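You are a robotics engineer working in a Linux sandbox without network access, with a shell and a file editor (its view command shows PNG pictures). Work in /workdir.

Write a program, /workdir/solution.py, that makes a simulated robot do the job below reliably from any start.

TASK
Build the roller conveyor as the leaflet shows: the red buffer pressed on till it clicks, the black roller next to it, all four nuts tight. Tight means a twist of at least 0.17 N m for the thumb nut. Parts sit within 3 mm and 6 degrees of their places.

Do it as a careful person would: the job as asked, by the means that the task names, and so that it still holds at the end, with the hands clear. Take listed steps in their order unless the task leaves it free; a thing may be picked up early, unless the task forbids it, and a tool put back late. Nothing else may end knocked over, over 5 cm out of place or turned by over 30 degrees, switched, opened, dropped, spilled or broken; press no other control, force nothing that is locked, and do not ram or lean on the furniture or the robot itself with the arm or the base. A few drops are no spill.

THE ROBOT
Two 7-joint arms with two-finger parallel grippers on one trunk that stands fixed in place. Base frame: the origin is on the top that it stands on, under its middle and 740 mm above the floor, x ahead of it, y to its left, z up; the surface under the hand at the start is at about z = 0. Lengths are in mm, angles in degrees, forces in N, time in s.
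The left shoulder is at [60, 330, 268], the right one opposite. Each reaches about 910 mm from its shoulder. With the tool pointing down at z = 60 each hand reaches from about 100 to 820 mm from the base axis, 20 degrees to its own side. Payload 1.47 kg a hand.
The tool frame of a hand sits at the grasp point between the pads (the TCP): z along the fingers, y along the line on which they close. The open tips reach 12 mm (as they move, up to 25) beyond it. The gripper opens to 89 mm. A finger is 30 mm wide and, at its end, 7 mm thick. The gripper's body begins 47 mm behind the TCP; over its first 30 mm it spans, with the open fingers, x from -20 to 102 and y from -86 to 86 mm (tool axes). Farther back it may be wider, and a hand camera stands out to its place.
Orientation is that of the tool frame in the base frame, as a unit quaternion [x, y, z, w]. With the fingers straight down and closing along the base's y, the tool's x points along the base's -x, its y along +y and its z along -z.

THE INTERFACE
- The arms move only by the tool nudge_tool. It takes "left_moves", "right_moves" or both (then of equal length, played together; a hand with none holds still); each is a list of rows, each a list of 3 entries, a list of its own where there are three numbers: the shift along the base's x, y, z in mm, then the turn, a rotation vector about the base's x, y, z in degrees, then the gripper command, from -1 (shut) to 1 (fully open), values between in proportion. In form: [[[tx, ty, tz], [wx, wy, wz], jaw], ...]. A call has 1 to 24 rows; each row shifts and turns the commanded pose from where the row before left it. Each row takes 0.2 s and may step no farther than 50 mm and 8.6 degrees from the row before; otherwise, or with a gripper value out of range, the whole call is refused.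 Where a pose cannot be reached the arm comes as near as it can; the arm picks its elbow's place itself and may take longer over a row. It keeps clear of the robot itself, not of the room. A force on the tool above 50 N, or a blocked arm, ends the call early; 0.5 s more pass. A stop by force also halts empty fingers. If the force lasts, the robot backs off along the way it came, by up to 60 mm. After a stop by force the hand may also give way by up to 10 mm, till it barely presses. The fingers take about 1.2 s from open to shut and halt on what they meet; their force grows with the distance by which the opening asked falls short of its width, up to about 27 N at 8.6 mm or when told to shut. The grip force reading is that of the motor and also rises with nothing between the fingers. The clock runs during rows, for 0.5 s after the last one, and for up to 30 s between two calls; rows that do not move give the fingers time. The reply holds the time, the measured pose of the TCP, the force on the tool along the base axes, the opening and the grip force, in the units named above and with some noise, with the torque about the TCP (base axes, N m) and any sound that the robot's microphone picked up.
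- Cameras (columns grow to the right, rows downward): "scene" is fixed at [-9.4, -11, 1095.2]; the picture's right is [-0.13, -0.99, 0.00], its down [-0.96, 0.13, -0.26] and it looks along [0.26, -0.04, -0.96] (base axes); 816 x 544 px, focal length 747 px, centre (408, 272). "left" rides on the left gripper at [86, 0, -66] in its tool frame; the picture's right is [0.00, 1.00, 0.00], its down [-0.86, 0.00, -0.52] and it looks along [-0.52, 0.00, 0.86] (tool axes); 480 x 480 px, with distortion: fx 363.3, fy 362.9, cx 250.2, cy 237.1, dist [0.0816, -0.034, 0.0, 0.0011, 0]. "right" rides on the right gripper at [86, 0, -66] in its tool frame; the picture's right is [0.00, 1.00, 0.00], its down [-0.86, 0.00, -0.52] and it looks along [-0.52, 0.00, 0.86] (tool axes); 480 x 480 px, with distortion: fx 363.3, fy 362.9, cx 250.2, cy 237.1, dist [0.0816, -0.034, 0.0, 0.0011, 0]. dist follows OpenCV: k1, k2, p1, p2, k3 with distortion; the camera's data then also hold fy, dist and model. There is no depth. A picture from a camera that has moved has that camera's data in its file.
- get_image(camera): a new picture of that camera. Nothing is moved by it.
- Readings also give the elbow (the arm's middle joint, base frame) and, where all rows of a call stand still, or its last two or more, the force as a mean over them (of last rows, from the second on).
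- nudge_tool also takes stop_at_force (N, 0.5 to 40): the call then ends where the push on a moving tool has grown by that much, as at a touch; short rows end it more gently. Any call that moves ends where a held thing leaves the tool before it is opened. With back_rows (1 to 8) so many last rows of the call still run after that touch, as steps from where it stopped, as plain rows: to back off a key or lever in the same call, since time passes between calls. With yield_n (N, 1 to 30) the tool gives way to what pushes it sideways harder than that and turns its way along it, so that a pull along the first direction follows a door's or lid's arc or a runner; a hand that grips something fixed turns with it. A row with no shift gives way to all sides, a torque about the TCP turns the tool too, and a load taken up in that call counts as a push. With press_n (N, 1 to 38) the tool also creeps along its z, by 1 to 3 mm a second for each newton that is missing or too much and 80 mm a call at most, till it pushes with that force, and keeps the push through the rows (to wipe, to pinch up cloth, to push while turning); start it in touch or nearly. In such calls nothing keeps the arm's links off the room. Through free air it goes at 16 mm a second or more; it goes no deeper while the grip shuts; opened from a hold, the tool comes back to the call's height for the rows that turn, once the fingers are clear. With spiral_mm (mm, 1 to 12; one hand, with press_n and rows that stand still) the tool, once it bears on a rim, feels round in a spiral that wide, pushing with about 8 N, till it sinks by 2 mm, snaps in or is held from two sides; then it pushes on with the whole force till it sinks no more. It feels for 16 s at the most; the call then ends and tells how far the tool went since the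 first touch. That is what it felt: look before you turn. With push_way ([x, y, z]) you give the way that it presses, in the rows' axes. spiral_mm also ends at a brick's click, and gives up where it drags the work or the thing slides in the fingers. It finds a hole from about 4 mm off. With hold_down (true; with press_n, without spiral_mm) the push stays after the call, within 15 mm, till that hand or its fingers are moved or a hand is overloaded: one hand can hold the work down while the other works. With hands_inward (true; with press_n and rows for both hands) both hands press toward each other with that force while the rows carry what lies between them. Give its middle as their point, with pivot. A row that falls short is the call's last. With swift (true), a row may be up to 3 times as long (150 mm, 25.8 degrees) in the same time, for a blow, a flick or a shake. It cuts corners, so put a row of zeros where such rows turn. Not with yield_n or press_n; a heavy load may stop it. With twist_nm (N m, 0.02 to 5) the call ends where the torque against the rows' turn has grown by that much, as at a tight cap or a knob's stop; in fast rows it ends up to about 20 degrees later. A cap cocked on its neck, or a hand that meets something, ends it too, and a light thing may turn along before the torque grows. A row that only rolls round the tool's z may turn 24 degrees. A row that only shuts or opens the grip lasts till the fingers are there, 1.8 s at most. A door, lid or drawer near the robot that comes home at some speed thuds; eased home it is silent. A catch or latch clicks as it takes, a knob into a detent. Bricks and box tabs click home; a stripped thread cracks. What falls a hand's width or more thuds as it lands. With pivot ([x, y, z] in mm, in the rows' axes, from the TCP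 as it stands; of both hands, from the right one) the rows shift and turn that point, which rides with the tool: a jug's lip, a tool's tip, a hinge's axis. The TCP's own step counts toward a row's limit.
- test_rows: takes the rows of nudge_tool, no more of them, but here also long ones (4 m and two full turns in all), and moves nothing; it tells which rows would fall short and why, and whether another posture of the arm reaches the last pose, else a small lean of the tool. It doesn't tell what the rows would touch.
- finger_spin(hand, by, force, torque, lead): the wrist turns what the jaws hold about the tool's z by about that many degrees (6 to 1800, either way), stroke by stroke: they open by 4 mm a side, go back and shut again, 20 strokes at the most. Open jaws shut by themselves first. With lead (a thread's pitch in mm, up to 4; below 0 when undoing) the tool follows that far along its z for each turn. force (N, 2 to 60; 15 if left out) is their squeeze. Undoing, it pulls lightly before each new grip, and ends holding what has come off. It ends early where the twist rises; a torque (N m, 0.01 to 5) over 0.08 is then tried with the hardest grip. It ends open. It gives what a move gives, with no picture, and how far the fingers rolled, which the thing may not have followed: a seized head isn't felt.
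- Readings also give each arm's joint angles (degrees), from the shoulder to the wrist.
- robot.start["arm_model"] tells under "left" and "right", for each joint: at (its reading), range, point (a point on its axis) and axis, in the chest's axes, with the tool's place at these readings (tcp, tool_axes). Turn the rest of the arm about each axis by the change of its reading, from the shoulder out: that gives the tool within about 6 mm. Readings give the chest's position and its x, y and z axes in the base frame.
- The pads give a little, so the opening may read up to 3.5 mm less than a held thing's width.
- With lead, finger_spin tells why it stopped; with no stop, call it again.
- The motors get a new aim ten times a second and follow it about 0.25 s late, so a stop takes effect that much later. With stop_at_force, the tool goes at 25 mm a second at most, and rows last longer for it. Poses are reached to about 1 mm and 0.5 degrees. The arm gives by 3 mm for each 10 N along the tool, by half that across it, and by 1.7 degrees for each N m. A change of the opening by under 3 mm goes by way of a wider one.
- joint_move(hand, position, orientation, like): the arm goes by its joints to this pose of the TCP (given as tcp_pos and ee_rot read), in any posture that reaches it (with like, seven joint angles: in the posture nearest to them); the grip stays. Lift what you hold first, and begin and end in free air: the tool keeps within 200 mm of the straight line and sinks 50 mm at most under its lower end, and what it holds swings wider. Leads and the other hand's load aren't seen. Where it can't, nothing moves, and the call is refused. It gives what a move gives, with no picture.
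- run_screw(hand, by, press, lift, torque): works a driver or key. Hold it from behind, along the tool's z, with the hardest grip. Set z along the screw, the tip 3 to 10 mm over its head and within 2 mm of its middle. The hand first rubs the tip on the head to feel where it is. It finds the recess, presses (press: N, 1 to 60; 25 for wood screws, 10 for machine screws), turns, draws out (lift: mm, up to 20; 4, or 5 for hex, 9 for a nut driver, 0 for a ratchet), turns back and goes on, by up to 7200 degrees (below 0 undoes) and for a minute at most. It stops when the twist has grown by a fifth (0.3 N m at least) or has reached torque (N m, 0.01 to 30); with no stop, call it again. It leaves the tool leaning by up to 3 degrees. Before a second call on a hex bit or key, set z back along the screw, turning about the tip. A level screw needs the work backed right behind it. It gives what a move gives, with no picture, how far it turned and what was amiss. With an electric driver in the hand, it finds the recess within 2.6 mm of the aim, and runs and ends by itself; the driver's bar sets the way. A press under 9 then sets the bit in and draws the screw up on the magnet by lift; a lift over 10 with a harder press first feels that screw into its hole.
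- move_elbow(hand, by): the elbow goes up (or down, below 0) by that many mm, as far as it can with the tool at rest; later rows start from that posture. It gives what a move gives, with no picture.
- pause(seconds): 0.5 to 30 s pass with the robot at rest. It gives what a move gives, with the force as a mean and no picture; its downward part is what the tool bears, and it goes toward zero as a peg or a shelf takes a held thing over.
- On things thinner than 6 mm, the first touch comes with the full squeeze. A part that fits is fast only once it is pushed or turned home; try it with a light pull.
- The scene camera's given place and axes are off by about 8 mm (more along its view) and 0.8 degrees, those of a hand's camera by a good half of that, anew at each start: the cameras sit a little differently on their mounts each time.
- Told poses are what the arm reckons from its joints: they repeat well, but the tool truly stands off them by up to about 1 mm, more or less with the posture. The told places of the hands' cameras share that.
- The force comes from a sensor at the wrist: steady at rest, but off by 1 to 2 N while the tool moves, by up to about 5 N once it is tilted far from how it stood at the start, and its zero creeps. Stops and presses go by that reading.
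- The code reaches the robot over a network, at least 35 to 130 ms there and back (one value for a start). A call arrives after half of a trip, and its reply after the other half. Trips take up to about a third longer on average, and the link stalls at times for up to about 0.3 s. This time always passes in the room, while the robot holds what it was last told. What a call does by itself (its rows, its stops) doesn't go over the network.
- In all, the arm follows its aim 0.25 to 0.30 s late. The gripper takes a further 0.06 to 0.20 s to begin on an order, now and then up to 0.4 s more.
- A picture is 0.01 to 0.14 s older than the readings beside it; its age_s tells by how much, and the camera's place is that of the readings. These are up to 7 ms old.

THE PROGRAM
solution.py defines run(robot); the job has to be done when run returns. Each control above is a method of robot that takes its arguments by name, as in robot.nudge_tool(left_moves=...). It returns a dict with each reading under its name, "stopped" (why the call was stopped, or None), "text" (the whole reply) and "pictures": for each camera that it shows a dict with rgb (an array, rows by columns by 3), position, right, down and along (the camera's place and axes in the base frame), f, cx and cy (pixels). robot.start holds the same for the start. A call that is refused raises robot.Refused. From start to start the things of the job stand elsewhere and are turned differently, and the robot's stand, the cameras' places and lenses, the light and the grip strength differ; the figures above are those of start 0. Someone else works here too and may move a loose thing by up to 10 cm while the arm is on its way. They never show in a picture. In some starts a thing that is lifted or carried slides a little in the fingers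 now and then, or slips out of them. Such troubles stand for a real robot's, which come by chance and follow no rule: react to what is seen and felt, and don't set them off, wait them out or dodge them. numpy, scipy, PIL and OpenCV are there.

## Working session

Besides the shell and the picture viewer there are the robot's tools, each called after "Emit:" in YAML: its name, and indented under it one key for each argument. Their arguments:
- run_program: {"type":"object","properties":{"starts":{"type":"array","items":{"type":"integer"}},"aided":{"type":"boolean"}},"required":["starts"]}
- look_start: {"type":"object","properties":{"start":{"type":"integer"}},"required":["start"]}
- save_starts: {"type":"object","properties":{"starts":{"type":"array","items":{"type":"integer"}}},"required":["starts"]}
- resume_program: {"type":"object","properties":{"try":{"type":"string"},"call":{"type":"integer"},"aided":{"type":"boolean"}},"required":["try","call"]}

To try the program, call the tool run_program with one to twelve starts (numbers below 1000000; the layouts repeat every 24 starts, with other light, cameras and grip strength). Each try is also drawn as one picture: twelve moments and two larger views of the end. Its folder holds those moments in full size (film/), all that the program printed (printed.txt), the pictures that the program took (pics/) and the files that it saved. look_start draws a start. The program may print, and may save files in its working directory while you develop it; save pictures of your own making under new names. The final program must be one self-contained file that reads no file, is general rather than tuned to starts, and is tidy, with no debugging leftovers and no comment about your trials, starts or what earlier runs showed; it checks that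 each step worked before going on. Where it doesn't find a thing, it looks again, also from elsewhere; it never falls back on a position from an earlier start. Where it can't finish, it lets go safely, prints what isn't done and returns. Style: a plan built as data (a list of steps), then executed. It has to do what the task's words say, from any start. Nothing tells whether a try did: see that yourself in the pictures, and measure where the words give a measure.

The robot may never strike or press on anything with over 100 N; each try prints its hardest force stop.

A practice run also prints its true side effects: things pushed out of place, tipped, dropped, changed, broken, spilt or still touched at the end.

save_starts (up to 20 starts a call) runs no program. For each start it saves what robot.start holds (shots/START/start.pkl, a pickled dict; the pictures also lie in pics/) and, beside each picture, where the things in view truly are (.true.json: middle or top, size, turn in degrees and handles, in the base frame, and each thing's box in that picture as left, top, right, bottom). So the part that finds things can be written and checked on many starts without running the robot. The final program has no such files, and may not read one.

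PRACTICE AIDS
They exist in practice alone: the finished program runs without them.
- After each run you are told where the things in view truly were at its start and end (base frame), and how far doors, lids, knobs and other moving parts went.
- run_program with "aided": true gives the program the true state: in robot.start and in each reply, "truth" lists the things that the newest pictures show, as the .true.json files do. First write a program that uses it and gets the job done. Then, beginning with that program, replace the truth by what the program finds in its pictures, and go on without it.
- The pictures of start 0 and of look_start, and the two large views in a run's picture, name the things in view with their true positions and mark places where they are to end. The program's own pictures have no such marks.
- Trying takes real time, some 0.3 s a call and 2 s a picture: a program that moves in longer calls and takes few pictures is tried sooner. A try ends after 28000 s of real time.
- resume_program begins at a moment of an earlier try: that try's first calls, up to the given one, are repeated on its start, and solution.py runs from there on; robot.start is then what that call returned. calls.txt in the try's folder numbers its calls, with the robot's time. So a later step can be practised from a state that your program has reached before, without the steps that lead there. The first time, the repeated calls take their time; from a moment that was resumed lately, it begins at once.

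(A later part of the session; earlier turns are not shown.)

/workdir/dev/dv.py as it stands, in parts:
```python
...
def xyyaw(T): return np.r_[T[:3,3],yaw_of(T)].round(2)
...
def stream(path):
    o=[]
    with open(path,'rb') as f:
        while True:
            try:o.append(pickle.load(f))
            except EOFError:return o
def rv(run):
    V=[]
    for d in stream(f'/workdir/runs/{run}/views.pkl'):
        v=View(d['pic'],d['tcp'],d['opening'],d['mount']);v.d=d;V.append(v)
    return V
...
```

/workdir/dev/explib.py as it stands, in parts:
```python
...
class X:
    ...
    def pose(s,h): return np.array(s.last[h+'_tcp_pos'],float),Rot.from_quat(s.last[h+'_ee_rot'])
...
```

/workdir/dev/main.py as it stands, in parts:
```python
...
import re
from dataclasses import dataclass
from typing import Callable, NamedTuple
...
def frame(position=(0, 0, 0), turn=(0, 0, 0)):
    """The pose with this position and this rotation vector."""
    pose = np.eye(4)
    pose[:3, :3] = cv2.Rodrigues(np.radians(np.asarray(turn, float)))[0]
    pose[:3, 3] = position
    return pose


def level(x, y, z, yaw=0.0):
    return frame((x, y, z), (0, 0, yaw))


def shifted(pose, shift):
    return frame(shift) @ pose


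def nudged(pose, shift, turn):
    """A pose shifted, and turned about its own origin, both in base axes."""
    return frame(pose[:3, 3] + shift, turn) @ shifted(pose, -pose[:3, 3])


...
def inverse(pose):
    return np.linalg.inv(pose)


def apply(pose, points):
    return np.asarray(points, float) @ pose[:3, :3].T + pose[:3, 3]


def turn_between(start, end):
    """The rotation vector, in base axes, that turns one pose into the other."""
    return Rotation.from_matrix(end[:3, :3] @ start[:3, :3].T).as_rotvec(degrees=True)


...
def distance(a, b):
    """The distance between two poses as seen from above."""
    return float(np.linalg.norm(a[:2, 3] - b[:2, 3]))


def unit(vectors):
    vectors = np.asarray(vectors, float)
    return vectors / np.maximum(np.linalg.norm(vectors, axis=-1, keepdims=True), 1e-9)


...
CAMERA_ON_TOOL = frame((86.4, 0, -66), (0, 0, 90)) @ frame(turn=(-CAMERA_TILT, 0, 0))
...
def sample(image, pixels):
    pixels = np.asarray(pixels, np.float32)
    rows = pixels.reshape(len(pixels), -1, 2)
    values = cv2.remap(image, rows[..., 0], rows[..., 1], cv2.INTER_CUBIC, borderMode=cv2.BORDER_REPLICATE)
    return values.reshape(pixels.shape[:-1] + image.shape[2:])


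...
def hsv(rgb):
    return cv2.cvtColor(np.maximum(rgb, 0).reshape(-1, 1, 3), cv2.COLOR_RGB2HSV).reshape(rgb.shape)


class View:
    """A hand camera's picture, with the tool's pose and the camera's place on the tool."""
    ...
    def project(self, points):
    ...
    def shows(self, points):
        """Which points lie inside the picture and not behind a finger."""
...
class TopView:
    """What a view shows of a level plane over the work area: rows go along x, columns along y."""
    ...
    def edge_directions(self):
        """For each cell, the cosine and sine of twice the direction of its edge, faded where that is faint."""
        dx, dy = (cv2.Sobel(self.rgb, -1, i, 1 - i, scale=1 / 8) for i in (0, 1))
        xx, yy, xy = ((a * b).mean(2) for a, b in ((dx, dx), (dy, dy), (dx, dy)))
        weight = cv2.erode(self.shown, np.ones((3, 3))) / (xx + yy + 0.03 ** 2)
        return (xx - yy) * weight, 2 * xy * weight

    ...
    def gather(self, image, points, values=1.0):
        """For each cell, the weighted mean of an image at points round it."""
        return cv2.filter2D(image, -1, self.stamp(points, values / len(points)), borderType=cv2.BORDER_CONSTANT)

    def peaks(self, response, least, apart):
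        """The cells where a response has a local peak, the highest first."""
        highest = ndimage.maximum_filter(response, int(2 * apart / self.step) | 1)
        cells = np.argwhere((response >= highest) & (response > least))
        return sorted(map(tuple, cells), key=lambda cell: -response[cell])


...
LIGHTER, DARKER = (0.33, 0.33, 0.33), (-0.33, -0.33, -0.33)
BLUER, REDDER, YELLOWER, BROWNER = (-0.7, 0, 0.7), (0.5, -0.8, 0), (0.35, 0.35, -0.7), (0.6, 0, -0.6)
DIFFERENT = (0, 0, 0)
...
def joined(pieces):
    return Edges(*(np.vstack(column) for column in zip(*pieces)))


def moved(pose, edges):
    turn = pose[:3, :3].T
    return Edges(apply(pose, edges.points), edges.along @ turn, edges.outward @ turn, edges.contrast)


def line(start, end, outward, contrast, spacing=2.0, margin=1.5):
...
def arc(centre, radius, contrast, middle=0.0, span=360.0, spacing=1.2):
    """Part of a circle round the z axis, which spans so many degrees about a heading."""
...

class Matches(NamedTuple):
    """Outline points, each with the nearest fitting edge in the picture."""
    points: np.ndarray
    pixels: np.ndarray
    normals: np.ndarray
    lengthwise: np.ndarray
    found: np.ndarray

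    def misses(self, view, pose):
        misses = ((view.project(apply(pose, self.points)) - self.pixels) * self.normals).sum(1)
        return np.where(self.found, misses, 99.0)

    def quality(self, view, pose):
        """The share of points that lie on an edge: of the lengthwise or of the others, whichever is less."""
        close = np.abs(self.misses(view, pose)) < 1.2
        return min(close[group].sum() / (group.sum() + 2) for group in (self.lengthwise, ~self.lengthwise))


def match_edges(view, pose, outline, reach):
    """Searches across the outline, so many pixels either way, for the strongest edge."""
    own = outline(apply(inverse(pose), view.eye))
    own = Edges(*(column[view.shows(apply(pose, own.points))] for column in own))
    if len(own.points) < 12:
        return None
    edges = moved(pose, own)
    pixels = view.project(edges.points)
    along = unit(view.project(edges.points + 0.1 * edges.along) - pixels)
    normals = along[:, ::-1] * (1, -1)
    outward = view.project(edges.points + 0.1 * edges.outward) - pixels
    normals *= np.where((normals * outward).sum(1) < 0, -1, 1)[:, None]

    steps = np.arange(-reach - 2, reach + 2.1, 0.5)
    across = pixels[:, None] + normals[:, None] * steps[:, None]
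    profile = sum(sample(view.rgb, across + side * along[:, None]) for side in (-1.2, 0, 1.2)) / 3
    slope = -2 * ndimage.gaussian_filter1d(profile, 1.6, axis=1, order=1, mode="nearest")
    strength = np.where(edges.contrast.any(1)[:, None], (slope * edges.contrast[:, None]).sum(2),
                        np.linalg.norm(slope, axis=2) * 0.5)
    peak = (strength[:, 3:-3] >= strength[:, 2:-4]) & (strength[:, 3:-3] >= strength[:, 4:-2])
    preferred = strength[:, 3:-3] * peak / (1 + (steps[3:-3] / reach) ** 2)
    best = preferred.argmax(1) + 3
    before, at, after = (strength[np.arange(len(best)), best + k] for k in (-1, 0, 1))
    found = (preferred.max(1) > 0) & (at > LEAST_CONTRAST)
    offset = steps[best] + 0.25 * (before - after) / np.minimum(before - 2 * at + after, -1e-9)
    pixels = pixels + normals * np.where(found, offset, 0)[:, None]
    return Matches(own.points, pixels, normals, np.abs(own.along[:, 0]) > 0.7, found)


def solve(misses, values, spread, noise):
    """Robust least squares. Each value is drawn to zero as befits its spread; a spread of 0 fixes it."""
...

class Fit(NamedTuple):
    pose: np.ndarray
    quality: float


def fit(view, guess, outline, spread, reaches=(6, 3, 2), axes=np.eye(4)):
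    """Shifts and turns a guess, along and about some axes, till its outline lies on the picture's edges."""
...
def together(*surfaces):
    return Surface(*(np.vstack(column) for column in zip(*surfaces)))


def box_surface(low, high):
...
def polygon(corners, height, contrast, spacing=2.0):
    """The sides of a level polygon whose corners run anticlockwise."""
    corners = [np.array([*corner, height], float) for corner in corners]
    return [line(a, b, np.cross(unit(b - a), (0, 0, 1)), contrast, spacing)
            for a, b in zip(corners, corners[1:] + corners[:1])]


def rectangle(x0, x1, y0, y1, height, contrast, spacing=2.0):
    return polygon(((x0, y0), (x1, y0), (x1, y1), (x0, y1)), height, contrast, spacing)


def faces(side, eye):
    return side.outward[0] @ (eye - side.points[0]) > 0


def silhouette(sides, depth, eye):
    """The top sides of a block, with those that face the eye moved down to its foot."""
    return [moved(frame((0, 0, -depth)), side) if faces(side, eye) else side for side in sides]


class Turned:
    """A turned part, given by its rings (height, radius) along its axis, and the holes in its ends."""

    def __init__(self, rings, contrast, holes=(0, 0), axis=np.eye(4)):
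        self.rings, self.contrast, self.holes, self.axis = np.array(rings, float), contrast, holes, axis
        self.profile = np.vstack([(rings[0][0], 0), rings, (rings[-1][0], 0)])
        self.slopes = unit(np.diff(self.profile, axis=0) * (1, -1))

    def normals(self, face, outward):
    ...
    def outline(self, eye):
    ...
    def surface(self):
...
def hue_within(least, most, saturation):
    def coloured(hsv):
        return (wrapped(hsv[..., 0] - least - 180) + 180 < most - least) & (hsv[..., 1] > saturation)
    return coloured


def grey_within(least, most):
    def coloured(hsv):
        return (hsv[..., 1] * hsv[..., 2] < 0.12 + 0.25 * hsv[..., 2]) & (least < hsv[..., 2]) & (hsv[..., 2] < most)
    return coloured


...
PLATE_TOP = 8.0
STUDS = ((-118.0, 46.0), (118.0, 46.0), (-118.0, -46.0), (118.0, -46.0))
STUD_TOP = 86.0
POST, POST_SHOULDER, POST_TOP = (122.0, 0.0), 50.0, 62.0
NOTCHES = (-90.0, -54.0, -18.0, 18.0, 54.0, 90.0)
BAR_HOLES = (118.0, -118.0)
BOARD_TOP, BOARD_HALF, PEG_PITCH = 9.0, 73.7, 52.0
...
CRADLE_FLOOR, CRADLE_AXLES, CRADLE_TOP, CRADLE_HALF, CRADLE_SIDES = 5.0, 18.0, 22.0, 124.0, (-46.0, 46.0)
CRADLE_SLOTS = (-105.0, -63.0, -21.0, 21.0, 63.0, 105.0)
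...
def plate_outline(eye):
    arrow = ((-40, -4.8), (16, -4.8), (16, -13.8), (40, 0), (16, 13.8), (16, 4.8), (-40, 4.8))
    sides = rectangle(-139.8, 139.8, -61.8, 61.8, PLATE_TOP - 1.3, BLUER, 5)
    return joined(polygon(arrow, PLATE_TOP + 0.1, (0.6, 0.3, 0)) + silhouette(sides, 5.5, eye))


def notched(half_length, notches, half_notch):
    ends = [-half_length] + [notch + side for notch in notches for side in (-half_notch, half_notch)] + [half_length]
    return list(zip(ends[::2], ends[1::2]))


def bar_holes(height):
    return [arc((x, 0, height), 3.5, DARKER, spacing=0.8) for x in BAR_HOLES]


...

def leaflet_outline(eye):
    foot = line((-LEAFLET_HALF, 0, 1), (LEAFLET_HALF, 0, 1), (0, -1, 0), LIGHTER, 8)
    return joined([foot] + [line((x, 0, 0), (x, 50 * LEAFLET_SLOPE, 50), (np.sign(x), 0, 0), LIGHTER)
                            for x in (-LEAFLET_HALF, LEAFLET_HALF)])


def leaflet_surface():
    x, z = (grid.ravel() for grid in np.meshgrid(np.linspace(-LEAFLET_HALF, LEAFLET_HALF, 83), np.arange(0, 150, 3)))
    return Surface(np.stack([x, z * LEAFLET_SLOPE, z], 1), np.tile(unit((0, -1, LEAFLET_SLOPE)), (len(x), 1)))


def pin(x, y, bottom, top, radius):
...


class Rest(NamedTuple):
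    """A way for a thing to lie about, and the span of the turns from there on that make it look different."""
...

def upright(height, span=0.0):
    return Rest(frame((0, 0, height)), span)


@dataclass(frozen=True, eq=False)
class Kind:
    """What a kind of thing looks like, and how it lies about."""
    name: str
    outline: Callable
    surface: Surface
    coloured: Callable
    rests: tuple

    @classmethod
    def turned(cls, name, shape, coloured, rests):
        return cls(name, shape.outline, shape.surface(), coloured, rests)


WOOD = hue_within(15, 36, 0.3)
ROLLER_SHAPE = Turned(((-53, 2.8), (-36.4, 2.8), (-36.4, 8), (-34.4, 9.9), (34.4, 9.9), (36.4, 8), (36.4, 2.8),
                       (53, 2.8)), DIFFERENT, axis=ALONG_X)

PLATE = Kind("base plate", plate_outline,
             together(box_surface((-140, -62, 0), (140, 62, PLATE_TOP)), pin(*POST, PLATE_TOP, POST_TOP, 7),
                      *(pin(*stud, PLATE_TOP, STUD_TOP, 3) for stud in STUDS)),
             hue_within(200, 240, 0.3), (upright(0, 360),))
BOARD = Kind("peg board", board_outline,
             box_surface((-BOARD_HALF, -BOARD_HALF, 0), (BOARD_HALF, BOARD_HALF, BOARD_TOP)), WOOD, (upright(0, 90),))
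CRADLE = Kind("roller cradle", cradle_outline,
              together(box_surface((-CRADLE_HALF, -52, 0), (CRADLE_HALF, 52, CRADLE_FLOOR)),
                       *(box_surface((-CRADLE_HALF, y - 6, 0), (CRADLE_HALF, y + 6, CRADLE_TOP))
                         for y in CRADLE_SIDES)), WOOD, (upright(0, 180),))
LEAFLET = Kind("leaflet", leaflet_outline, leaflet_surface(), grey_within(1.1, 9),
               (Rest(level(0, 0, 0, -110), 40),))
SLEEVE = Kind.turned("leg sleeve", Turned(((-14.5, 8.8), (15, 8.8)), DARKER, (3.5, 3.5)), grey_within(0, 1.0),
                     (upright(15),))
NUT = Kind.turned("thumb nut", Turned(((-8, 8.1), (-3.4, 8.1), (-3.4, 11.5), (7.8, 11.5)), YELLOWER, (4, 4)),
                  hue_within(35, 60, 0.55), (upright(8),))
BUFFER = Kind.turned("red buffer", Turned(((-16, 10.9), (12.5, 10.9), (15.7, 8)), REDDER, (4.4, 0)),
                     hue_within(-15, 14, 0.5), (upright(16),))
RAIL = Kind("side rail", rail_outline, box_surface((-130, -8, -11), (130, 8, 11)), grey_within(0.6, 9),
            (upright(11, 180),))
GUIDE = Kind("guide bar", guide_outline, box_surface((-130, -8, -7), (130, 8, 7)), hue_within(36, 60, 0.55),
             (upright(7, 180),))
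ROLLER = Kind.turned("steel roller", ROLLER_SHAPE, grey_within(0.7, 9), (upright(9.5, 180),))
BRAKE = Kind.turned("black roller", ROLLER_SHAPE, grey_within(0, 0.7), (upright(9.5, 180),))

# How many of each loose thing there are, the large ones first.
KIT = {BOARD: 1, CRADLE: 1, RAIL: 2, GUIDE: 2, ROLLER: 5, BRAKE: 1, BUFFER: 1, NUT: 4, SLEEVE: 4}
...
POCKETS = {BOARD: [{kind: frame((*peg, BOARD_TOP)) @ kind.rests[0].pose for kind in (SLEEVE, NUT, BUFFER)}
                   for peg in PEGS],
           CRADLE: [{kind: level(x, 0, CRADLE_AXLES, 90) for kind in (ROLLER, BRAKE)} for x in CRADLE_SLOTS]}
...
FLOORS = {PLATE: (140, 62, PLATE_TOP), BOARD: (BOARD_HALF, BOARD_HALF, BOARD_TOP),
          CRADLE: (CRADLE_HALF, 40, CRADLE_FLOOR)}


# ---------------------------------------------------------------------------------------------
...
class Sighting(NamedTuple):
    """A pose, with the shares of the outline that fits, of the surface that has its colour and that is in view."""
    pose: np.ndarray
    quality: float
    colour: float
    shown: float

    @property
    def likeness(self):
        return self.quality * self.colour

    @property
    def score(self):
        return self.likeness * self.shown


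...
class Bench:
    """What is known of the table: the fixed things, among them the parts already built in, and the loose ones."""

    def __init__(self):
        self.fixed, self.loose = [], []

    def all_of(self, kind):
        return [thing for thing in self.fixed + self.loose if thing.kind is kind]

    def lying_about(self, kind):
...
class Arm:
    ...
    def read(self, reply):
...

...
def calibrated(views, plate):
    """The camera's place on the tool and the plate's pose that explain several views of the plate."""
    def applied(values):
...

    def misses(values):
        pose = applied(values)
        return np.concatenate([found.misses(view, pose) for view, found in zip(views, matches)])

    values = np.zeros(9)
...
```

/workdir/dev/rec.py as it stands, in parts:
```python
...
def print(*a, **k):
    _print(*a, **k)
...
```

```bash
cd /workdir && mkdir -p old && cp -r src old/src_017 && cp dev/main.py dev/main017.py && python3 - <<'E'
import re
def sub(path, old, new):
    s=open(path).read(); assert s.count(old)==1,(path,old[:60],s.count(old)); open(path,'w').write(s.replace(old,new))
def between(path,a,b,new):
    s=open(path).read(); i=s.index(a); j=s.index(b,i) if b else len(s); open(path,'w').write(s[:i]+new+s[j:])
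B='src/b_vision.py'
between(B,'class Matches','def match_edges','''class Matches(NamedTuple):
    """Outline points, each with the nearest fitting edge in a view."""
    view: View
    points: np.ndarray
    pixels: np.ndarray
    normals: np.ndarray
    lengthwise: np.ndarray
    found: np.ndarray


def misses_of(matches, pose):
    """By how many pixels the outline points of a thing at a pose miss their edges."""
    return np.concatenate([
        np.where(m.found, ((m.view.project(apply(pose, m.points)) - m.pixels) * m.normals).sum(1), 99.0)
        for m in matches])


''')
sub(B,'return Matches(own.points,','return Matches(view, own.points,')
between(B,'class Fit',None,'''def fit(views, guess, outline, spread, reaches, axes):
    """Shifts and turns a guess, along and about some axes, till its outline lies on the views' edges.

    Gives the pose and the share of points on an edge: of the lengthwise or of the others, whichever is less.
    """
    def posed(change):
        return nudged(guess, axes[:3, :3] @ change[:3], axes[:3, :3] @ change[3:])

    change = np.zeros(6)
    for reach in reaches:
        matches = list(filter(None, (match_edges(view, posed(change), outline, reach) for view in views)))
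        if not matches:
            return guess, 0.0
        change = solve(lambda c: misses_of(matches, posed(c)), change, spread, max(reach / 4, 0.4))
    close = np.abs(misses_of(matches, posed(change))) < 1.2
    lengthwise = np.concatenate([found.lengthwise for found in matches])
    return posed(change), min(close[group].sum() / (group.sum() + 2) for group in (lengthwise, ~lengthwise))


''')
C='src/c_shapes.py'
between(C,'def faces(side','class Turned','''def silhouette(low, high, contrast, eye, spacing=3.0):
    """The edges of a box that lie between a face towards the eye and one turned away."""
    axes, bounds, sides = np.eye(3), np.array([low, high], float), []
    for axis, i, j in np.ndindex(3, 2, 2):
        a, b = (axis + 1) % 3, (axis + 2) % 3
        corner = bounds[i, a] * axes[a] + bounds[j, b] * axes[b]
        normals = (2 * i - 1) * axes[a], (2 * j - 1) * axes[b]
        if (normals[0] @ (eye - corner) > 0) != (normals[1] @ (eye - corner) > 0):
            sides.append(line(*(corner + np.outer(bounds[:, axis], axes[axis])), sum(normals), contrast, spacing))
    return sides


''')
sub(C,'''    sides = rectangle(-139.8, 139.8, -61.8, 61.8, PLATE_TOP - 1.3, BLUER, 5)
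    return joined(polygon(arrow, PLATE_TOP + 0.1, (0.6, 0.3, 0)) + silhouette(sides, 5.5, eye))''',
'''    sides = silhouette((-139.8, -61.8, 1.2), (139.8, 61.8, PLATE_TOP - 1.3), BLUER, eye, 5)
    return joined(polygon(arrow, PLATE_TOP + 0.1, (0.6, 0.3, 0)) + sides)''')
between(C,'def bar_holes','def leaflet_outline','''def bar_holes(half_height, eye):
    shown = abs(eye[2]) > 0.3 * np.linalg.norm(eye)
    return [arc((x, 0, half_height * np.sign(eye[2])), 3.5, DARKER, spacing=0.8) for x in BAR_HOLES if shown]


def rail_outline(eye):
    """The face that is most in view: a side with the notches in it, the plain underside, or the top."""
    if abs(eye[1]) > abs(eye[2]):
        notches = [(x + dx, z) for x in NOTCHES[::-1] for dx, z in NOTCH_PROFILE]
        profile = polygon([(-130, -11), (130, -11), (130, 11), *notches, (-130, 11)], 0, LIGHTER, 3)
        return moved(frame((0, 8 * np.sign(eye[1]), 0), (90, 0, 0)), joined(profile))
    lands = notched(130.0, NOTCHES if eye[2] > 0 else (), NOTCH_PROFILE[0][0])
    sides = [side for x0, x1 in lands for side in rectangle(x0, x1, -8, 8, 11 * np.sign(eye[2]), LIGHTER, 3)]
    return joined(bar_holes(11, eye) + sides)


def guide_outline(eye):
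    return joined(bar_holes(7, eye) + silhouette((-130, -8, -7), (130, 8, 7), YELLOWER, eye))


def cradle_outline(eye):
    lands = [side for x0, x1 in notched(CRADLE_HALF, CRADLE_SLOTS, 6) for y in CRADLE_SIDES
             for side in rectangle(x0, x1, y - 6, y + 6, CRADLE_TOP, DIFFERENT, 4)]
    floor = silhouette((-CRADLE_HALF, -36, 0), (CRADLE_HALF, 36, CRADLE_FLOOR), BROWNER, eye, 1.2)
    return joined(lands + [side for side in floor if side.along[0, 1]])


def board_outline(eye):
    return joined(silhouette((-BOARD_HALF, -BOARD_HALF, 0), (BOARD_HALF, BOARD_HALF, BOARD_TOP), BROWNER, eye))


''')
sub(C,'BAR_HOLES = (118.0, -118.0)','NOTCH_PROFILE = ((5.2, 11), (3.4, 9), (3.4, 2.2), (-3.4, 2.2), (-3.4, 9), (-5.2, 11))\nBAR_HOLES = (118.0, -118.0)')
between(C,'def upright(height','@dataclass(frozen','''def rests(axis, *heights_and_spans):
    """Rests that follow from the upright one by quarter turns about an axis."""
    return tuple(Rest(frame((0, 0, height), 90 * quarter * np.array(axis)), span)
                 for quarter, (height, span) in enumerate(heights_and_spans))


def upright(height, span):
    return (Rest(frame((0, 0, height)), span),)


''')
between(C,'PLATE = Kind("base plate"','# How many of each','''PLATE = Kind("base plate", plate_outline,
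             together(box_surface((-140, -62, 0), (140, 62, PLATE_TOP)), pin(*POST, PLATE_TOP, POST_TOP, 7),
                      *(pin(*stud, PLATE_TOP, STUD_TOP, 3) for stud in STUDS)),
             hue_within(200, 240, 0.3), upright(0, 360))
BOARD = Kind("peg board", board_outline,
             box_surface((-BOARD_HALF, -BOARD_HALF, 0), (BOARD_HALF, BOARD_HALF, BOARD_TOP)), WOOD, upright(0, 90))
CRADLE = Kind("roller cradle", cradle_outline,
              together(box_surface((-CRADLE_HALF, -52, 0), (CRADLE_HALF, 52, CRADLE_FLOOR)),
                       *(box_surface((-CRADLE_HALF, y - 6, 0), (CRADLE_HALF, y + 6, CRADLE_TOP))
                         for y in CRADLE_SIDES)), WOOD, upright(0, 180))
LEAFLET = Kind("leaflet", leaflet_outline, leaflet_surface(), grey_within(1.1, 9), (Rest(level(0, 0, 0, -110), 40),))
SLEEVE = Kind.turned("leg sleeve", Turned(((-14.5, 8.8), (15, 8.8)), DARKER, (3.5, 3.5)), grey_within(0, 1.0),
                     rests(TIPPED, (15, 0), (9, 180)))
NUT = Kind.turned("thumb nut", Turned(((-8, 8.1), (-3.4, 8.1), (-3.4, 11.5), (7.8, 11.5)), YELLOWER, (4, 4)),
                  hue_within(35, 60, 0.55), rests(TIPPED, (8, 0), (11.7, 360), (8, 0)))
BUFFER = Kind.turned("red buffer", Turned(((-16, 10.9), (12.5, 10.9), (15.7, 8)), REDDER, (4.4, 0)),
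                     hue_within(-15, 14, 0.5), rests(TIPPED, (16, 0), (11, 360), (16, 0)))
RAIL = Kind("side rail", rail_outline, box_surface((-130, -8, -11), (130, 8, 11)), grey_within(0.6, 9),
            rests(ROLLED, (11, 180), (8, 360), (11, 180)))
GUIDE = Kind("guide bar", guide_outline, box_surface((-130, -8, -7), (130, 8, 7)), hue_within(36, 60, 0.55),
             rests(ROLLED, (7, 180), (8, 180)))
ROLLER = Kind.turned("steel roller", ROLLER_SHAPE, grey_within(0.7, 9), upright(9.7, 180))
BRAKE = Kind.turned("black roller", ROLLER_SHAPE, grey_within(0, 0.7), upright(9.7, 180))
BARS = (RAIL, GUIDE)

''')
sub(C,'WOOD = hue_within','ROLLED, TIPPED = (1, 0, 0), (0, 1, 0)\nWOOD = hue_within')
sub(C,'''          CRADLE: (CRADLE_HALF, 40, CRADLE_FLOOR)}
''','''          CRADLE: (CRADLE_HALF, 40, CRADLE_FLOOR)}
DECK = 55.0  # about how high a part lies that has fallen on the rails or rollers
''')
E_='src/e_arm.py'
sub(E_,'''        pose = applied(values)
        return np.concatenate([found.misses(view, pose) for view, found in zip(views, matches)])
''','''        return misses_of(matches, applied(values))
''')
E
cat > src/d_finding.py <<'E'
# ---------------------------------------------------------------------------------------------
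# Finding things
# ---------------------------------------------------------------------------------------------

# How far a fit may shift and turn a thing that lies on a known level, and one that doesn't.
ON_A_LEVEL, ANYHOW = (8, 8, 0, 0, 0, 5), (8, 8, 8, 10, 10, 5)


class Sighting(NamedTuple):
    """A pose, with the shares of the outline that fits, of the surface that has its colour and that is in view."""
    pose: np.ndarray
    quality: float
    colour: float
    shown: float

    @property
    def likeness(self):
        return self.quality * self.colour

    @property
    def score(self):
        return self.likeness * self.shown


def judged(views, kind, pose, quality=1.0):
    points, normals = apply(pose, kind.surface.points), kind.surface.normals @ pose[:3, :3].T
    facing = np.array([(normals * unit(view.eye - points)).sum(1) for view in views])
    shown = np.array([view.shows(points) for view in views]) & (facing > 0.2)
    if not shown.any():
        return Sighting(pose, 0.0, 0.0, 0.0)
    coloured = np.array([kind.coloured(hsv(sample(view.rgb, view.project(points)))) for view in views])
    return Sighting(pose, quality, np.average(coloured, weights=facing * shown), shown.sum() / (facing > 0.2).sum())


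def refit(views, kind, guesses, spread=ON_A_LEVEL, reaches=(10, 5, 3, 2), axes=np.eye(4)):
    """The best sighting of a thing that lies near one of some guesses."""
    sightings = (judged(views, kind, *fit(views, guess, kind.outline, spread, reaches, axes)) for guess in guesses)
    return max(sightings, key=lambda sighting: sighting.likeness)


def lengthwise(pose, reach, step=2.5):
    """Guesses along a thing's length, where a fit is easily caught by the wrong edge."""
    return [pose @ frame((shift, 0, 0)) for shift in np.arange(-reach, reach + 0.1, step)]


def likely_spots(view, kind, rest, floor):
    """Where on a level floor a view has edges that run as the thing's do, with its colour between them."""
    edges = moved(rest.pose, kind.outline(apply(inverse(rest.pose), (0.0, 0.0, 5000.0))))
    height = np.median(edges.points[:, 2])
    body = apply(rest.pose, kind.surface.points[kind.surface.normals @ rest.pose[2, :3] > 0.4])
    body = body[np.abs(body[:, 2] - height) < 25]
    size = np.linalg.norm(edges.points[:, :2], axis=1).max()
    top = TopView(view, floor + height, np.clip(size / 25, 1.2, 3.5))
    directions = [cv2.GaussianBlur(image, (0, 0), 0.7) for image in top.edge_directions()]
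    colour = kind.coloured(hsv(top.rgb)) * top.shown
    best, best_yaw = np.zeros_like(colour), np.zeros_like(colour)
    for yaw in np.linspace(0, rest.span, math.ceil(math.radians(rest.span) * size / top.step / 2) + 1):
        turn = level(0, 0, 0, yaw)
        points, along = apply(turn, edges.points), unit(apply(turn, edges.along)[:, :2])
        agreement = (top.gather(directions[0], points, along[:, 1] ** 2 - along[:, 0] ** 2)
                     + top.gather(directions[1], points, -2 * along[:, 0] * along[:, 1]))
        response = agreement * top.gather(colour, apply(turn, body))
        best_yaw[response > best] = yaw
        best = np.maximum(best, response)
    return [level(*(top.corner + top.step * np.array(cell)), floor, best_yaw[cell])
            for cell in top.peaks(best, 0.05, 9)]


@dataclass(eq=False)
class Thing:
    kind: Kind
    pose: np.ndarray

    @property
    def points(self):
        return apply(self.pose, self.kind.surface.points)

    @property
    def quarters(self):
        """By how many quarter turns it lies over: the number of its rest."""
        return int(np.argmax([rest.pose[2, :3] @ self.pose[2, :3] for rest in self.kind.rests]))

    def alike(self):
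        """The poses in which it looks the same."""
        rest = self.kind.rests[self.quarters]
        return [self.pose @ inverse(rest.pose) @ level(0, 0, 0, turn) @ rest.pose
                for turn in np.arange(0, 360, rest.span or 15)]

    def hidden(self, view, others):
        """Whether it would lie in other things, or behind them as seen in a view."""
        points = self.points
        points = points[points[:, 2] > points[:, 2].min() + 5][::len(points) // 120 + 1]
        rays = points[:, None] + unit(view.eye - points)[:, None] * np.arange(0, 200, 4)[:, None]
        return np.isfinite(others.query(rays, distance_upper_bound=3.5)[0]).any(1).mean() > 0.4


class Bench:
    """What is known of the table: the fixed things, among them the parts already built in, and the loose ones."""

    def __init__(self):
        self.fixed, self.loose = [], []
        self.lost = []  # parts that have fallen, or weren't where they seemed to be

    def all_of(self, kind):
        return [thing for thing in self.fixed + self.loose if thing.kind is kind]

    def lying_about(self, kind):
        return [thing for thing in self.loose if thing.kind is kind]

    def missing(self, kind):
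        return KIT.get(kind, 1) - len(self.all_of(kind))

    def obstacles(self, *without):
        return np.vstack([np.zeros((0, 3))] + [t.points for t in self.fixed + self.loose if t not in without])

    def floor_under(self, pose):
        """The plate or the holder that lies under a pose, if any."""
        for kind, (half_length, half_width, _) in FLOORS.items():
            for thing in self.all_of(kind):
                x, y, _ = apply(inverse(thing.pose), pose[:3, 3])
                if abs(x) < half_length and abs(y) < half_width:
                    return thing
        return None

    def contents(self, holder):
        return [thing for thing in self.loose if thing is not holder and self.floor_under(thing.pose) is holder]

    def spots(self, view, kind, rest, height):
        """The likely spots for a thing, the best first: at the height of the deck, or else on any floor."""
        others = KDTree(self.obstacles())
        for spot in likely_spots(view, kind, rest, height):
            floor = self.floor_under(spot)
            if height and not (floor and floor.kind is PLATE):
                continue
            if floor and not height:
                ray = view.eye - spot[:3, 3]
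                spot = shifted(spot, ray / ray[2] * FLOORS[floor.kind][2])
            if not Thing(kind, spot @ rest.pose).hidden(view, others):
                yield spot

    def sightings(self, views, kind, rests, heights):
        """What each view by itself shows of a kind of thing, the best first."""
        found = [(refit([view], kind, [spot @ rest.pose]), view)
                 for view in views for rest in rests for height in heights
                 for spot in islice(self.spots(view, kind, rest, height), 6)]
        return sorted(found, key=lambda pair: -pair[0].score)

    def seek(self, views, kind):
        """Notes as many upright things of a kind as are missing, and what lies in their pockets."""
        for sighting, view in self.sightings(views, kind, kind.rests[:1], (0,)) if self.missing(kind) else ():
            thing = Thing(kind, sighting.pose)
            if self.missing(kind) and sighting.score > 0.15 and not thing.hidden(view, KDTree(self.obstacles())):
                (self.loose if kind in KIT else self.fixed).append(thing)
        for holder in self.all_of(kind):
            for pocket in POCKETS.get(kind, ()):
                self.look_into(views, {part: holder.pose @ pose for part, pose in pocket.items()})

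    def look_into(self, views, pocket):
        """Notes which part lies in a pocket, by its colour."""
        seen = [(judged([view], kind, pose), kind) for view in views for kind, pose in pocket.items()]
        sighting, kind = max(seen, key=lambda pair: pair[0].score)
        settled = any(math.dist(thing.pose[:3, 3], sighting.pose[:3, 3]) < 9
                      for thing in self.loose + self.lost if thing.kind in pocket)
        if sighting.score > 0.45 and self.missing(kind) and not settled:
            self.loose.append(Thing(kind, sighting.pose))

    def traces(self, views, kind):
        """Where a stray part may be, the likeliest place first."""
        return [sighting.pose for sighting, _ in self.sightings(views, kind, kind.rests, (0, DECK))
                if sighting.score > 0.12]

    def identify(self, views, kind, trace):
        """Notes a stray part if close views show it near a trace, however it lies."""
        options = []
        for view, rest, height in product(views, kind.rests, (0, DECK)):
            near = (spot for spot in self.spots(view, kind, rest, height) if distance(spot, trace) < 50)
            for spot, turn in product(islice(near, 2), range(0, int(rest.span) or 1, 180)):
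                guesses = lengthwise(spot @ level(0, 0, 0, turn) @ rest.pose, 2.5 * (kind not in (NUT, BUFFER, SLEEVE)))
                for spread in (ANYHOW,) if height else (ON_A_LEVEL, ANYHOW):
                    sighting = refit(views, kind, guesses, spread)
                    options.append((sighting.likeness * 0.85 ** ((spread is ANYHOW) + (rest is not kind.rests[0])),
                                    Thing(kind, sighting.pose)))
        others = KDTree(self.obstacles())
        for likeness, thing in sorted(options, key=lambda option: -option[0]):
            if likeness > 0.2 and not all(thing.hidden(view, others) for view in views):
                self.loose.append(thing)
                return


E
sed -i 's/^from dataclasses import dataclass$/from dataclasses import dataclass\nfrom itertools import islice, product/' src/a_geometry.py
cat src/[a-e]*.py > dev/main.py; cd dev; cat > t7.py <<'E'
from dv import *
import main017 as M, time, lay
for s in (1,7,18,23):
    V=rv(f'015_start{s}')
    D=stream(f'/workdir/runs/015_start{s}/views.pkl')
    W=[M.View(d['pic'],d['tcp'],d['opening'],CAMERA_ON_TOOL) for d in D[2:8]]
    a=M.calibrated(W,level(302,45,0,-90));b=calibrated(V[2:8],level(302,45,0,-90))
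    print(s,(a[0]-b[0])[:3,3],turn_between(a[0],b[0]),(a[1]-b[1])[:3,3],turn_between(a[1],b[1]))
for s,i in ((31,13),(42,13),(26,16),(34,13),(44,13),(37,13)):
    V=rv(f'017_start{s}');b=Bench();b.fixed.append(Thing(PLATE,level(302,45,0,-90)));t=time.time()
    for k in (LEAFLET,BOARD,CRADLE,RAIL,GUIDE): b.seek(V[i:i+3],k)
    print(s,round(time.time()-t,1),{k.name:b.missing(k) for k in KIT if b.missing(k)},[xyyaw(t.pose).round(1)[[0,1,3]].tolist() for k in (LEAFLET,BOARD,CRADLE,RAIL,GUIDE) for t in b.all_of(k)])
E
python3 t7.py
```

```text
1 [ 0.  0. -0.] [-0.  0. -0.] [-0. -0.  0.] [ 0.  0. -0.]
7 [ 0. -0.  0.] [0. 0. 0.] [ 0. -0.  0.] [0. 0. 0.]
18 [0. 0. 0.] [-0.  0. -0.] [-0. -0.  0.] [ 0.  0. -0.]
23 [-0.  0. -0.] [-0. -0. -0.] [-0. -0.  0.] [0. 0. 0.]
31 11.8 {} [[501.8, 231.4, -90.0], [221.2, 310.6, 26.6], [253.6, -275.2, 77.7], [457.1, -125.3, 91.5], [407.9, -165.7, 91.7], [483.1, 199.8, 90.0], [422.5, 250.3, 77.6]]
42 10.1 {} [[501.8, 42.9, -90.0], [214.2, 290.7, 4.3], [234.5, -251.6, 67.2], [416.1, -83.1, 92.5], [460.6, -76.0, 90.0], [464.4, 207.9, 91.4], [405.3, 268.4, 93.0]]
26 10.1 {} [[500.7, 232.1, -90.0], [280.9, 339.4, 14.6], [201.3, -249.0, 75.9], [390.0, -144.1, 89.8], [465.1, -75.1, 90.8], [481.6, 200.6, 90.1], [413.1, 191.3, 89.5]]
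34 11.4 {} [[501.4, 232.1, -90.0], [279.3, 319.7, 57.8], [231.0, -272.8, 84.9], [369.4, -171.0, 75.8], [460.8, -94.1, 92.4], [482.3, 200.0, 89.9], [435.0, 235.2, 92.3]]
44 10.7 {} [[500.2, 232.4, -89.9], [240.4, 334.0, 3.1], [214.9, -268.0, 78.8], [397.7, -118.0, 83.9], [447.4, -91.2, 89.4], [472.6, 224.3, 86.5], [404.0, 247.5, 91.2]]
37 11.7 {} [[268.7, 342.0, 26.0], [240.2, -279.2, 74.4], [472.0, -117.2, 91.1], [402.8, -86.2, 86.7], [470.8, 178.8, 92.3], [416.2, 271.9, 93.9]]
```

```bash
cd /workdir && cat > dev/ed.py <<'E'
def sub(path, old, new):
    path='/workdir/src/'+path
    s=open(path).read(); assert s.count(old)==1,(path,old[:60],s.count(old)); open(path,'w').write(s.replace(old,new))
def between(path,a,b,new):
    path='/workdir/src/'+path
    s=open(path).read(); i=s.index(a); j=s.index(b,i) if b else len(s); open(path,'w').write(s[:i]+new+s[j:])
A,B,C,D,E,F,G,H='a_geometry.py b_vision.py c_shapes.py d_finding.py e_arm.py f_grasps.py g_builder.py h_plan.py'.split()
E
cd dev; python3 - <<'X'
from ed import *
sub(C,'''    rests: tuple

    @classmethod
    def turned(cls, name, shape, coloured, rests):
        return cls(name, shape.outline, shape.surface(), coloured, rests)''','''    rests: tuple
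    slack: float = 0.0  # how far along its length a fit has to be tried anew

    @classmethod
    def turned(cls, name, shape, *more):
        return cls(name, shape.outline, shape.surface(), *more)''')
sub(C,'''LEAFLET = Kind("leaflet", leaflet_outline, leaflet_surface(), grey_within(1.1, 9), (Rest(level(0, 0, 0, -110), 40),))''',
'''LEAFLET = Kind("leaflet", leaflet_outline, leaflet_surface(), grey_within(1.1, 9),
               (Rest(level(0, 0, 0, -110), 40),), 30)''')
sub(C,'grey_within(0.7, 9), upright(9.7, 180))','grey_within(0.7, 9), upright(9.7, 180), 2.5)')
sub(C,'grey_within(0, 0.7), upright(9.7, 180))','grey_within(0, 0.7), upright(9.7, 180), 2.5)')
between(D,'def lengthwise','def likely_spots','''def lengthwise(pose, reach):
    """Guesses along a thing's length, where a fit is easily caught by the wrong edge."""
    count = min(math.ceil(reach / 2.5), 3)
    return [pose @ frame((shift, 0, 0)) for shift in np.linspace(-reach, reach, 2 * count + 1)]


''')
sub(D,'refit([view], kind, [spot @ rest.pose]), view)','refit([view], kind, lengthwise(spot @ rest.pose, kind.slack)), view)')
sub(D,'2.5 * (kind not in (NUT, BUFFER, SLEEVE)))','kind.slack)')
X
cd ..; cat src/[a-e]*.py > dev/main.py; cd dev; cat > t7.py <<'E'
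from dv import *
import time
for s,i in ((31,13),(42,13),(26,16),(34,13),(44,13),(37,13)):
    V=rv(f'017_start{s}');b=Bench();b.fixed.append(Thing(PLATE,level(302,45,0,-90)));t=time.time()
    print(s,round(time.time()-t,1),[(xyyaw(x.pose).round(1)[[0,1,3]].tolist(),round(x.score,2)) for x,v in b.sightings(V[i:i+3],LEAFLET,LEAFLET.rests,(0,))[:4]])
K={k.name:k for k in KIT};from collections import defaultdict;O=defaultdict(list)
for s in (31,37,42,26,34):
    run=f'017_start{s}';V=rv(run)
    for l in stream(f'/workdir/runs/{run}/looks.pkl'):
        if l['what']=='refit' and l['kind'] in K:
            k=K[l['kind']];v=V[l['view']]
            r=refit([v],k,lengthwise(l['guess'],7.5))
            O[k.name,l['guess'][2,3]>40 or (k is SLEEVE and abs(l['guess'][2,3]-23)<.1)].append((r.likeness,distance(r.pose,l['pose']),distance(r.pose,l['guess'])))
for k,L in O.items():A=np.array(L);print(k,len(A),'like',np.sort(A[:,0])[[0,1,len(A)//2]],'vs old',np.sort(A[:,1])[-3:],'moved',A[:,2].max().round(1))
E
python3 t7.py
```

```text
31 0.0 [([501.8, 231.5, -90.0], np.float64(0.21)), ([501.8, 42.7, -90.0], np.float64(0.2)), ([501.8, 42.7, -90.0], np.float64(0.2)), ([507.2, 112.5, -87.3], np.float64(0.14))]
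42 0.0 [([501.8, 42.9, -90.0], np.float64(0.2)), ([501.8, 42.9, -90.0], np.float64(0.2)), ([506.8, 113.1, -87.5], np.float64(0.14)), ([506.0, 134.0, -87.3], np.float64(0.13))]
26 0.0 [([500.7, 232.1, -90.0], np.float64(0.17)), ([500.9, 43.4, -90.0], np.float64(0.14)), ([500.9, 47.7, -90.0], np.float64(0.14)), ([505.6, 134.3, -87.2], np.float64(0.11))]
34 0.0 [([501.4, 232.1, -90.0], np.float64(0.17)), ([501.2, 43.3, -90.1], np.float64(0.15)), ([501.2, 43.3, -90.1], np.float64(0.15)), ([506.1, 134.0, -87.3], np.float64(0.12))]
44 0.0 [([500.2, 232.4, -89.9], np.float64(0.17)), ([500.5, 43.4, -89.9], np.float64(0.16)), ([500.5, 43.4, -89.9], np.float64(0.16)), ([500.5, 43.4, -89.9], np.float64(0.16))]
37 0.0 [([507.6, 57.9, -89.9], np.float64(0.17)), ([507.6, 57.9, -89.9], np.float64(0.17)), ([512.8, 128.3, -87.2], np.float64(0.12)), ([511.9, 149.3, -87.1], np.float64(0.12))]
('leg sleeve', np.False_) 20 like [0.71 0.75 0.81] vs old [0.   0.   0.01] moved 1.3
('leg sleeve', np.True_) 20 like [0.49 0.5  0.56] vs old [0. 0. 0.] moved 1.3
('side rail', False) 10 like [0.5  0.63 0.79] vs old [0.   0.01 0.01] moved 1.2
('side rail', np.True_) 10 like [0.54 0.58 0.72] vs old [0.   0.   0.06] moved 1.0
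('steel roller', False) 26 like [0.41 0.48 0.61] vs old [2.   2.21 2.81] moved 3.0
('steel roller', np.True_) 22 like [0.54 0.55 0.6 ] vs old [0.08 0.15 0.17] moved 1.2
('black roller', False) 15 like [0.43 0.47 0.6 ] vs old [4.93 5.12 5.87] moved 6.4
('roller cradle', False) 9 like [0.22 0.39 0.44] vs old [2.15 2.15 2.25] moved 6.9
('black roller', np.True_) 4 like [0.58 0.61 0.66] vs old [0.   0.02 0.03] moved 1.2
('peg board', False) 8 like [0.5  0.51 0.86] vs old [0.01 0.01 0.02] moved 1.7
('red buffer', False) 4 like [0.72 0.74 0.75] vs old [0.   0.03 0.04] moved 1.8
('red buffer', np.True_) 4 like [0.45 0.52 0.63] vs old [0.02 0.03 0.05] moved 0.4
('guide bar', False) 6 like [0.86 0.87 0.9 ] vs old [0.   0.   0.02] moved 0.9
('guide bar', np.True_) 4 like [0.24 0.25 0.28] vs old [0.   0.53 0.91] moved 0.7
('thumb nut', False) 4 like [0.4  0.4  0.51] vs old [0.   0.01 0.01] moved 2.2
('thumb nut', np.True_) 4 like [0.26 0.31 0.44] vs old [0.   0.17 0.34] moved 0.7
```

```bash
cd /workdir && ls && ls src dev old && wc -l src/*.py
```

```text
dev
old
pics
runs
shots
solution.py
src
start0
view
dev:
ba.py
ba2.py
build.sh
cal_004_start0_left.npy
cal_004_start0_right.npy
cal_004_start3_left.npy
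config.txt
core0.py
core1.py
dv.py
e1.py
e2.py
e3.py
e4.py
e5.py
e6.py
e7.py
ed.py
ex.py
explib.py
grid.py
lay.py
ld.py
m1.py
m2.py
main.py
main017.py
mont.py
mounts.pkl
o.sh
reach.py
rec.py
sh.py
t1.py
t2.py
t3.py
t4.py
t5.py
t6.py
t7.py
tr.py

old:
src_017

src:
a_geometry.py
b_vision.py
c_shapes.py
d_finding.py
e_arm.py
f_handling.py
g_plan.py
  141 src/a_geometry.py
  234 src/b_vision.py
  263 src/c_shapes.py
  190 src/d_finding.py
  138 src/e_arm.py
  409 src/f_handling.py
   70 src/g_plan.py
 1445 total
```

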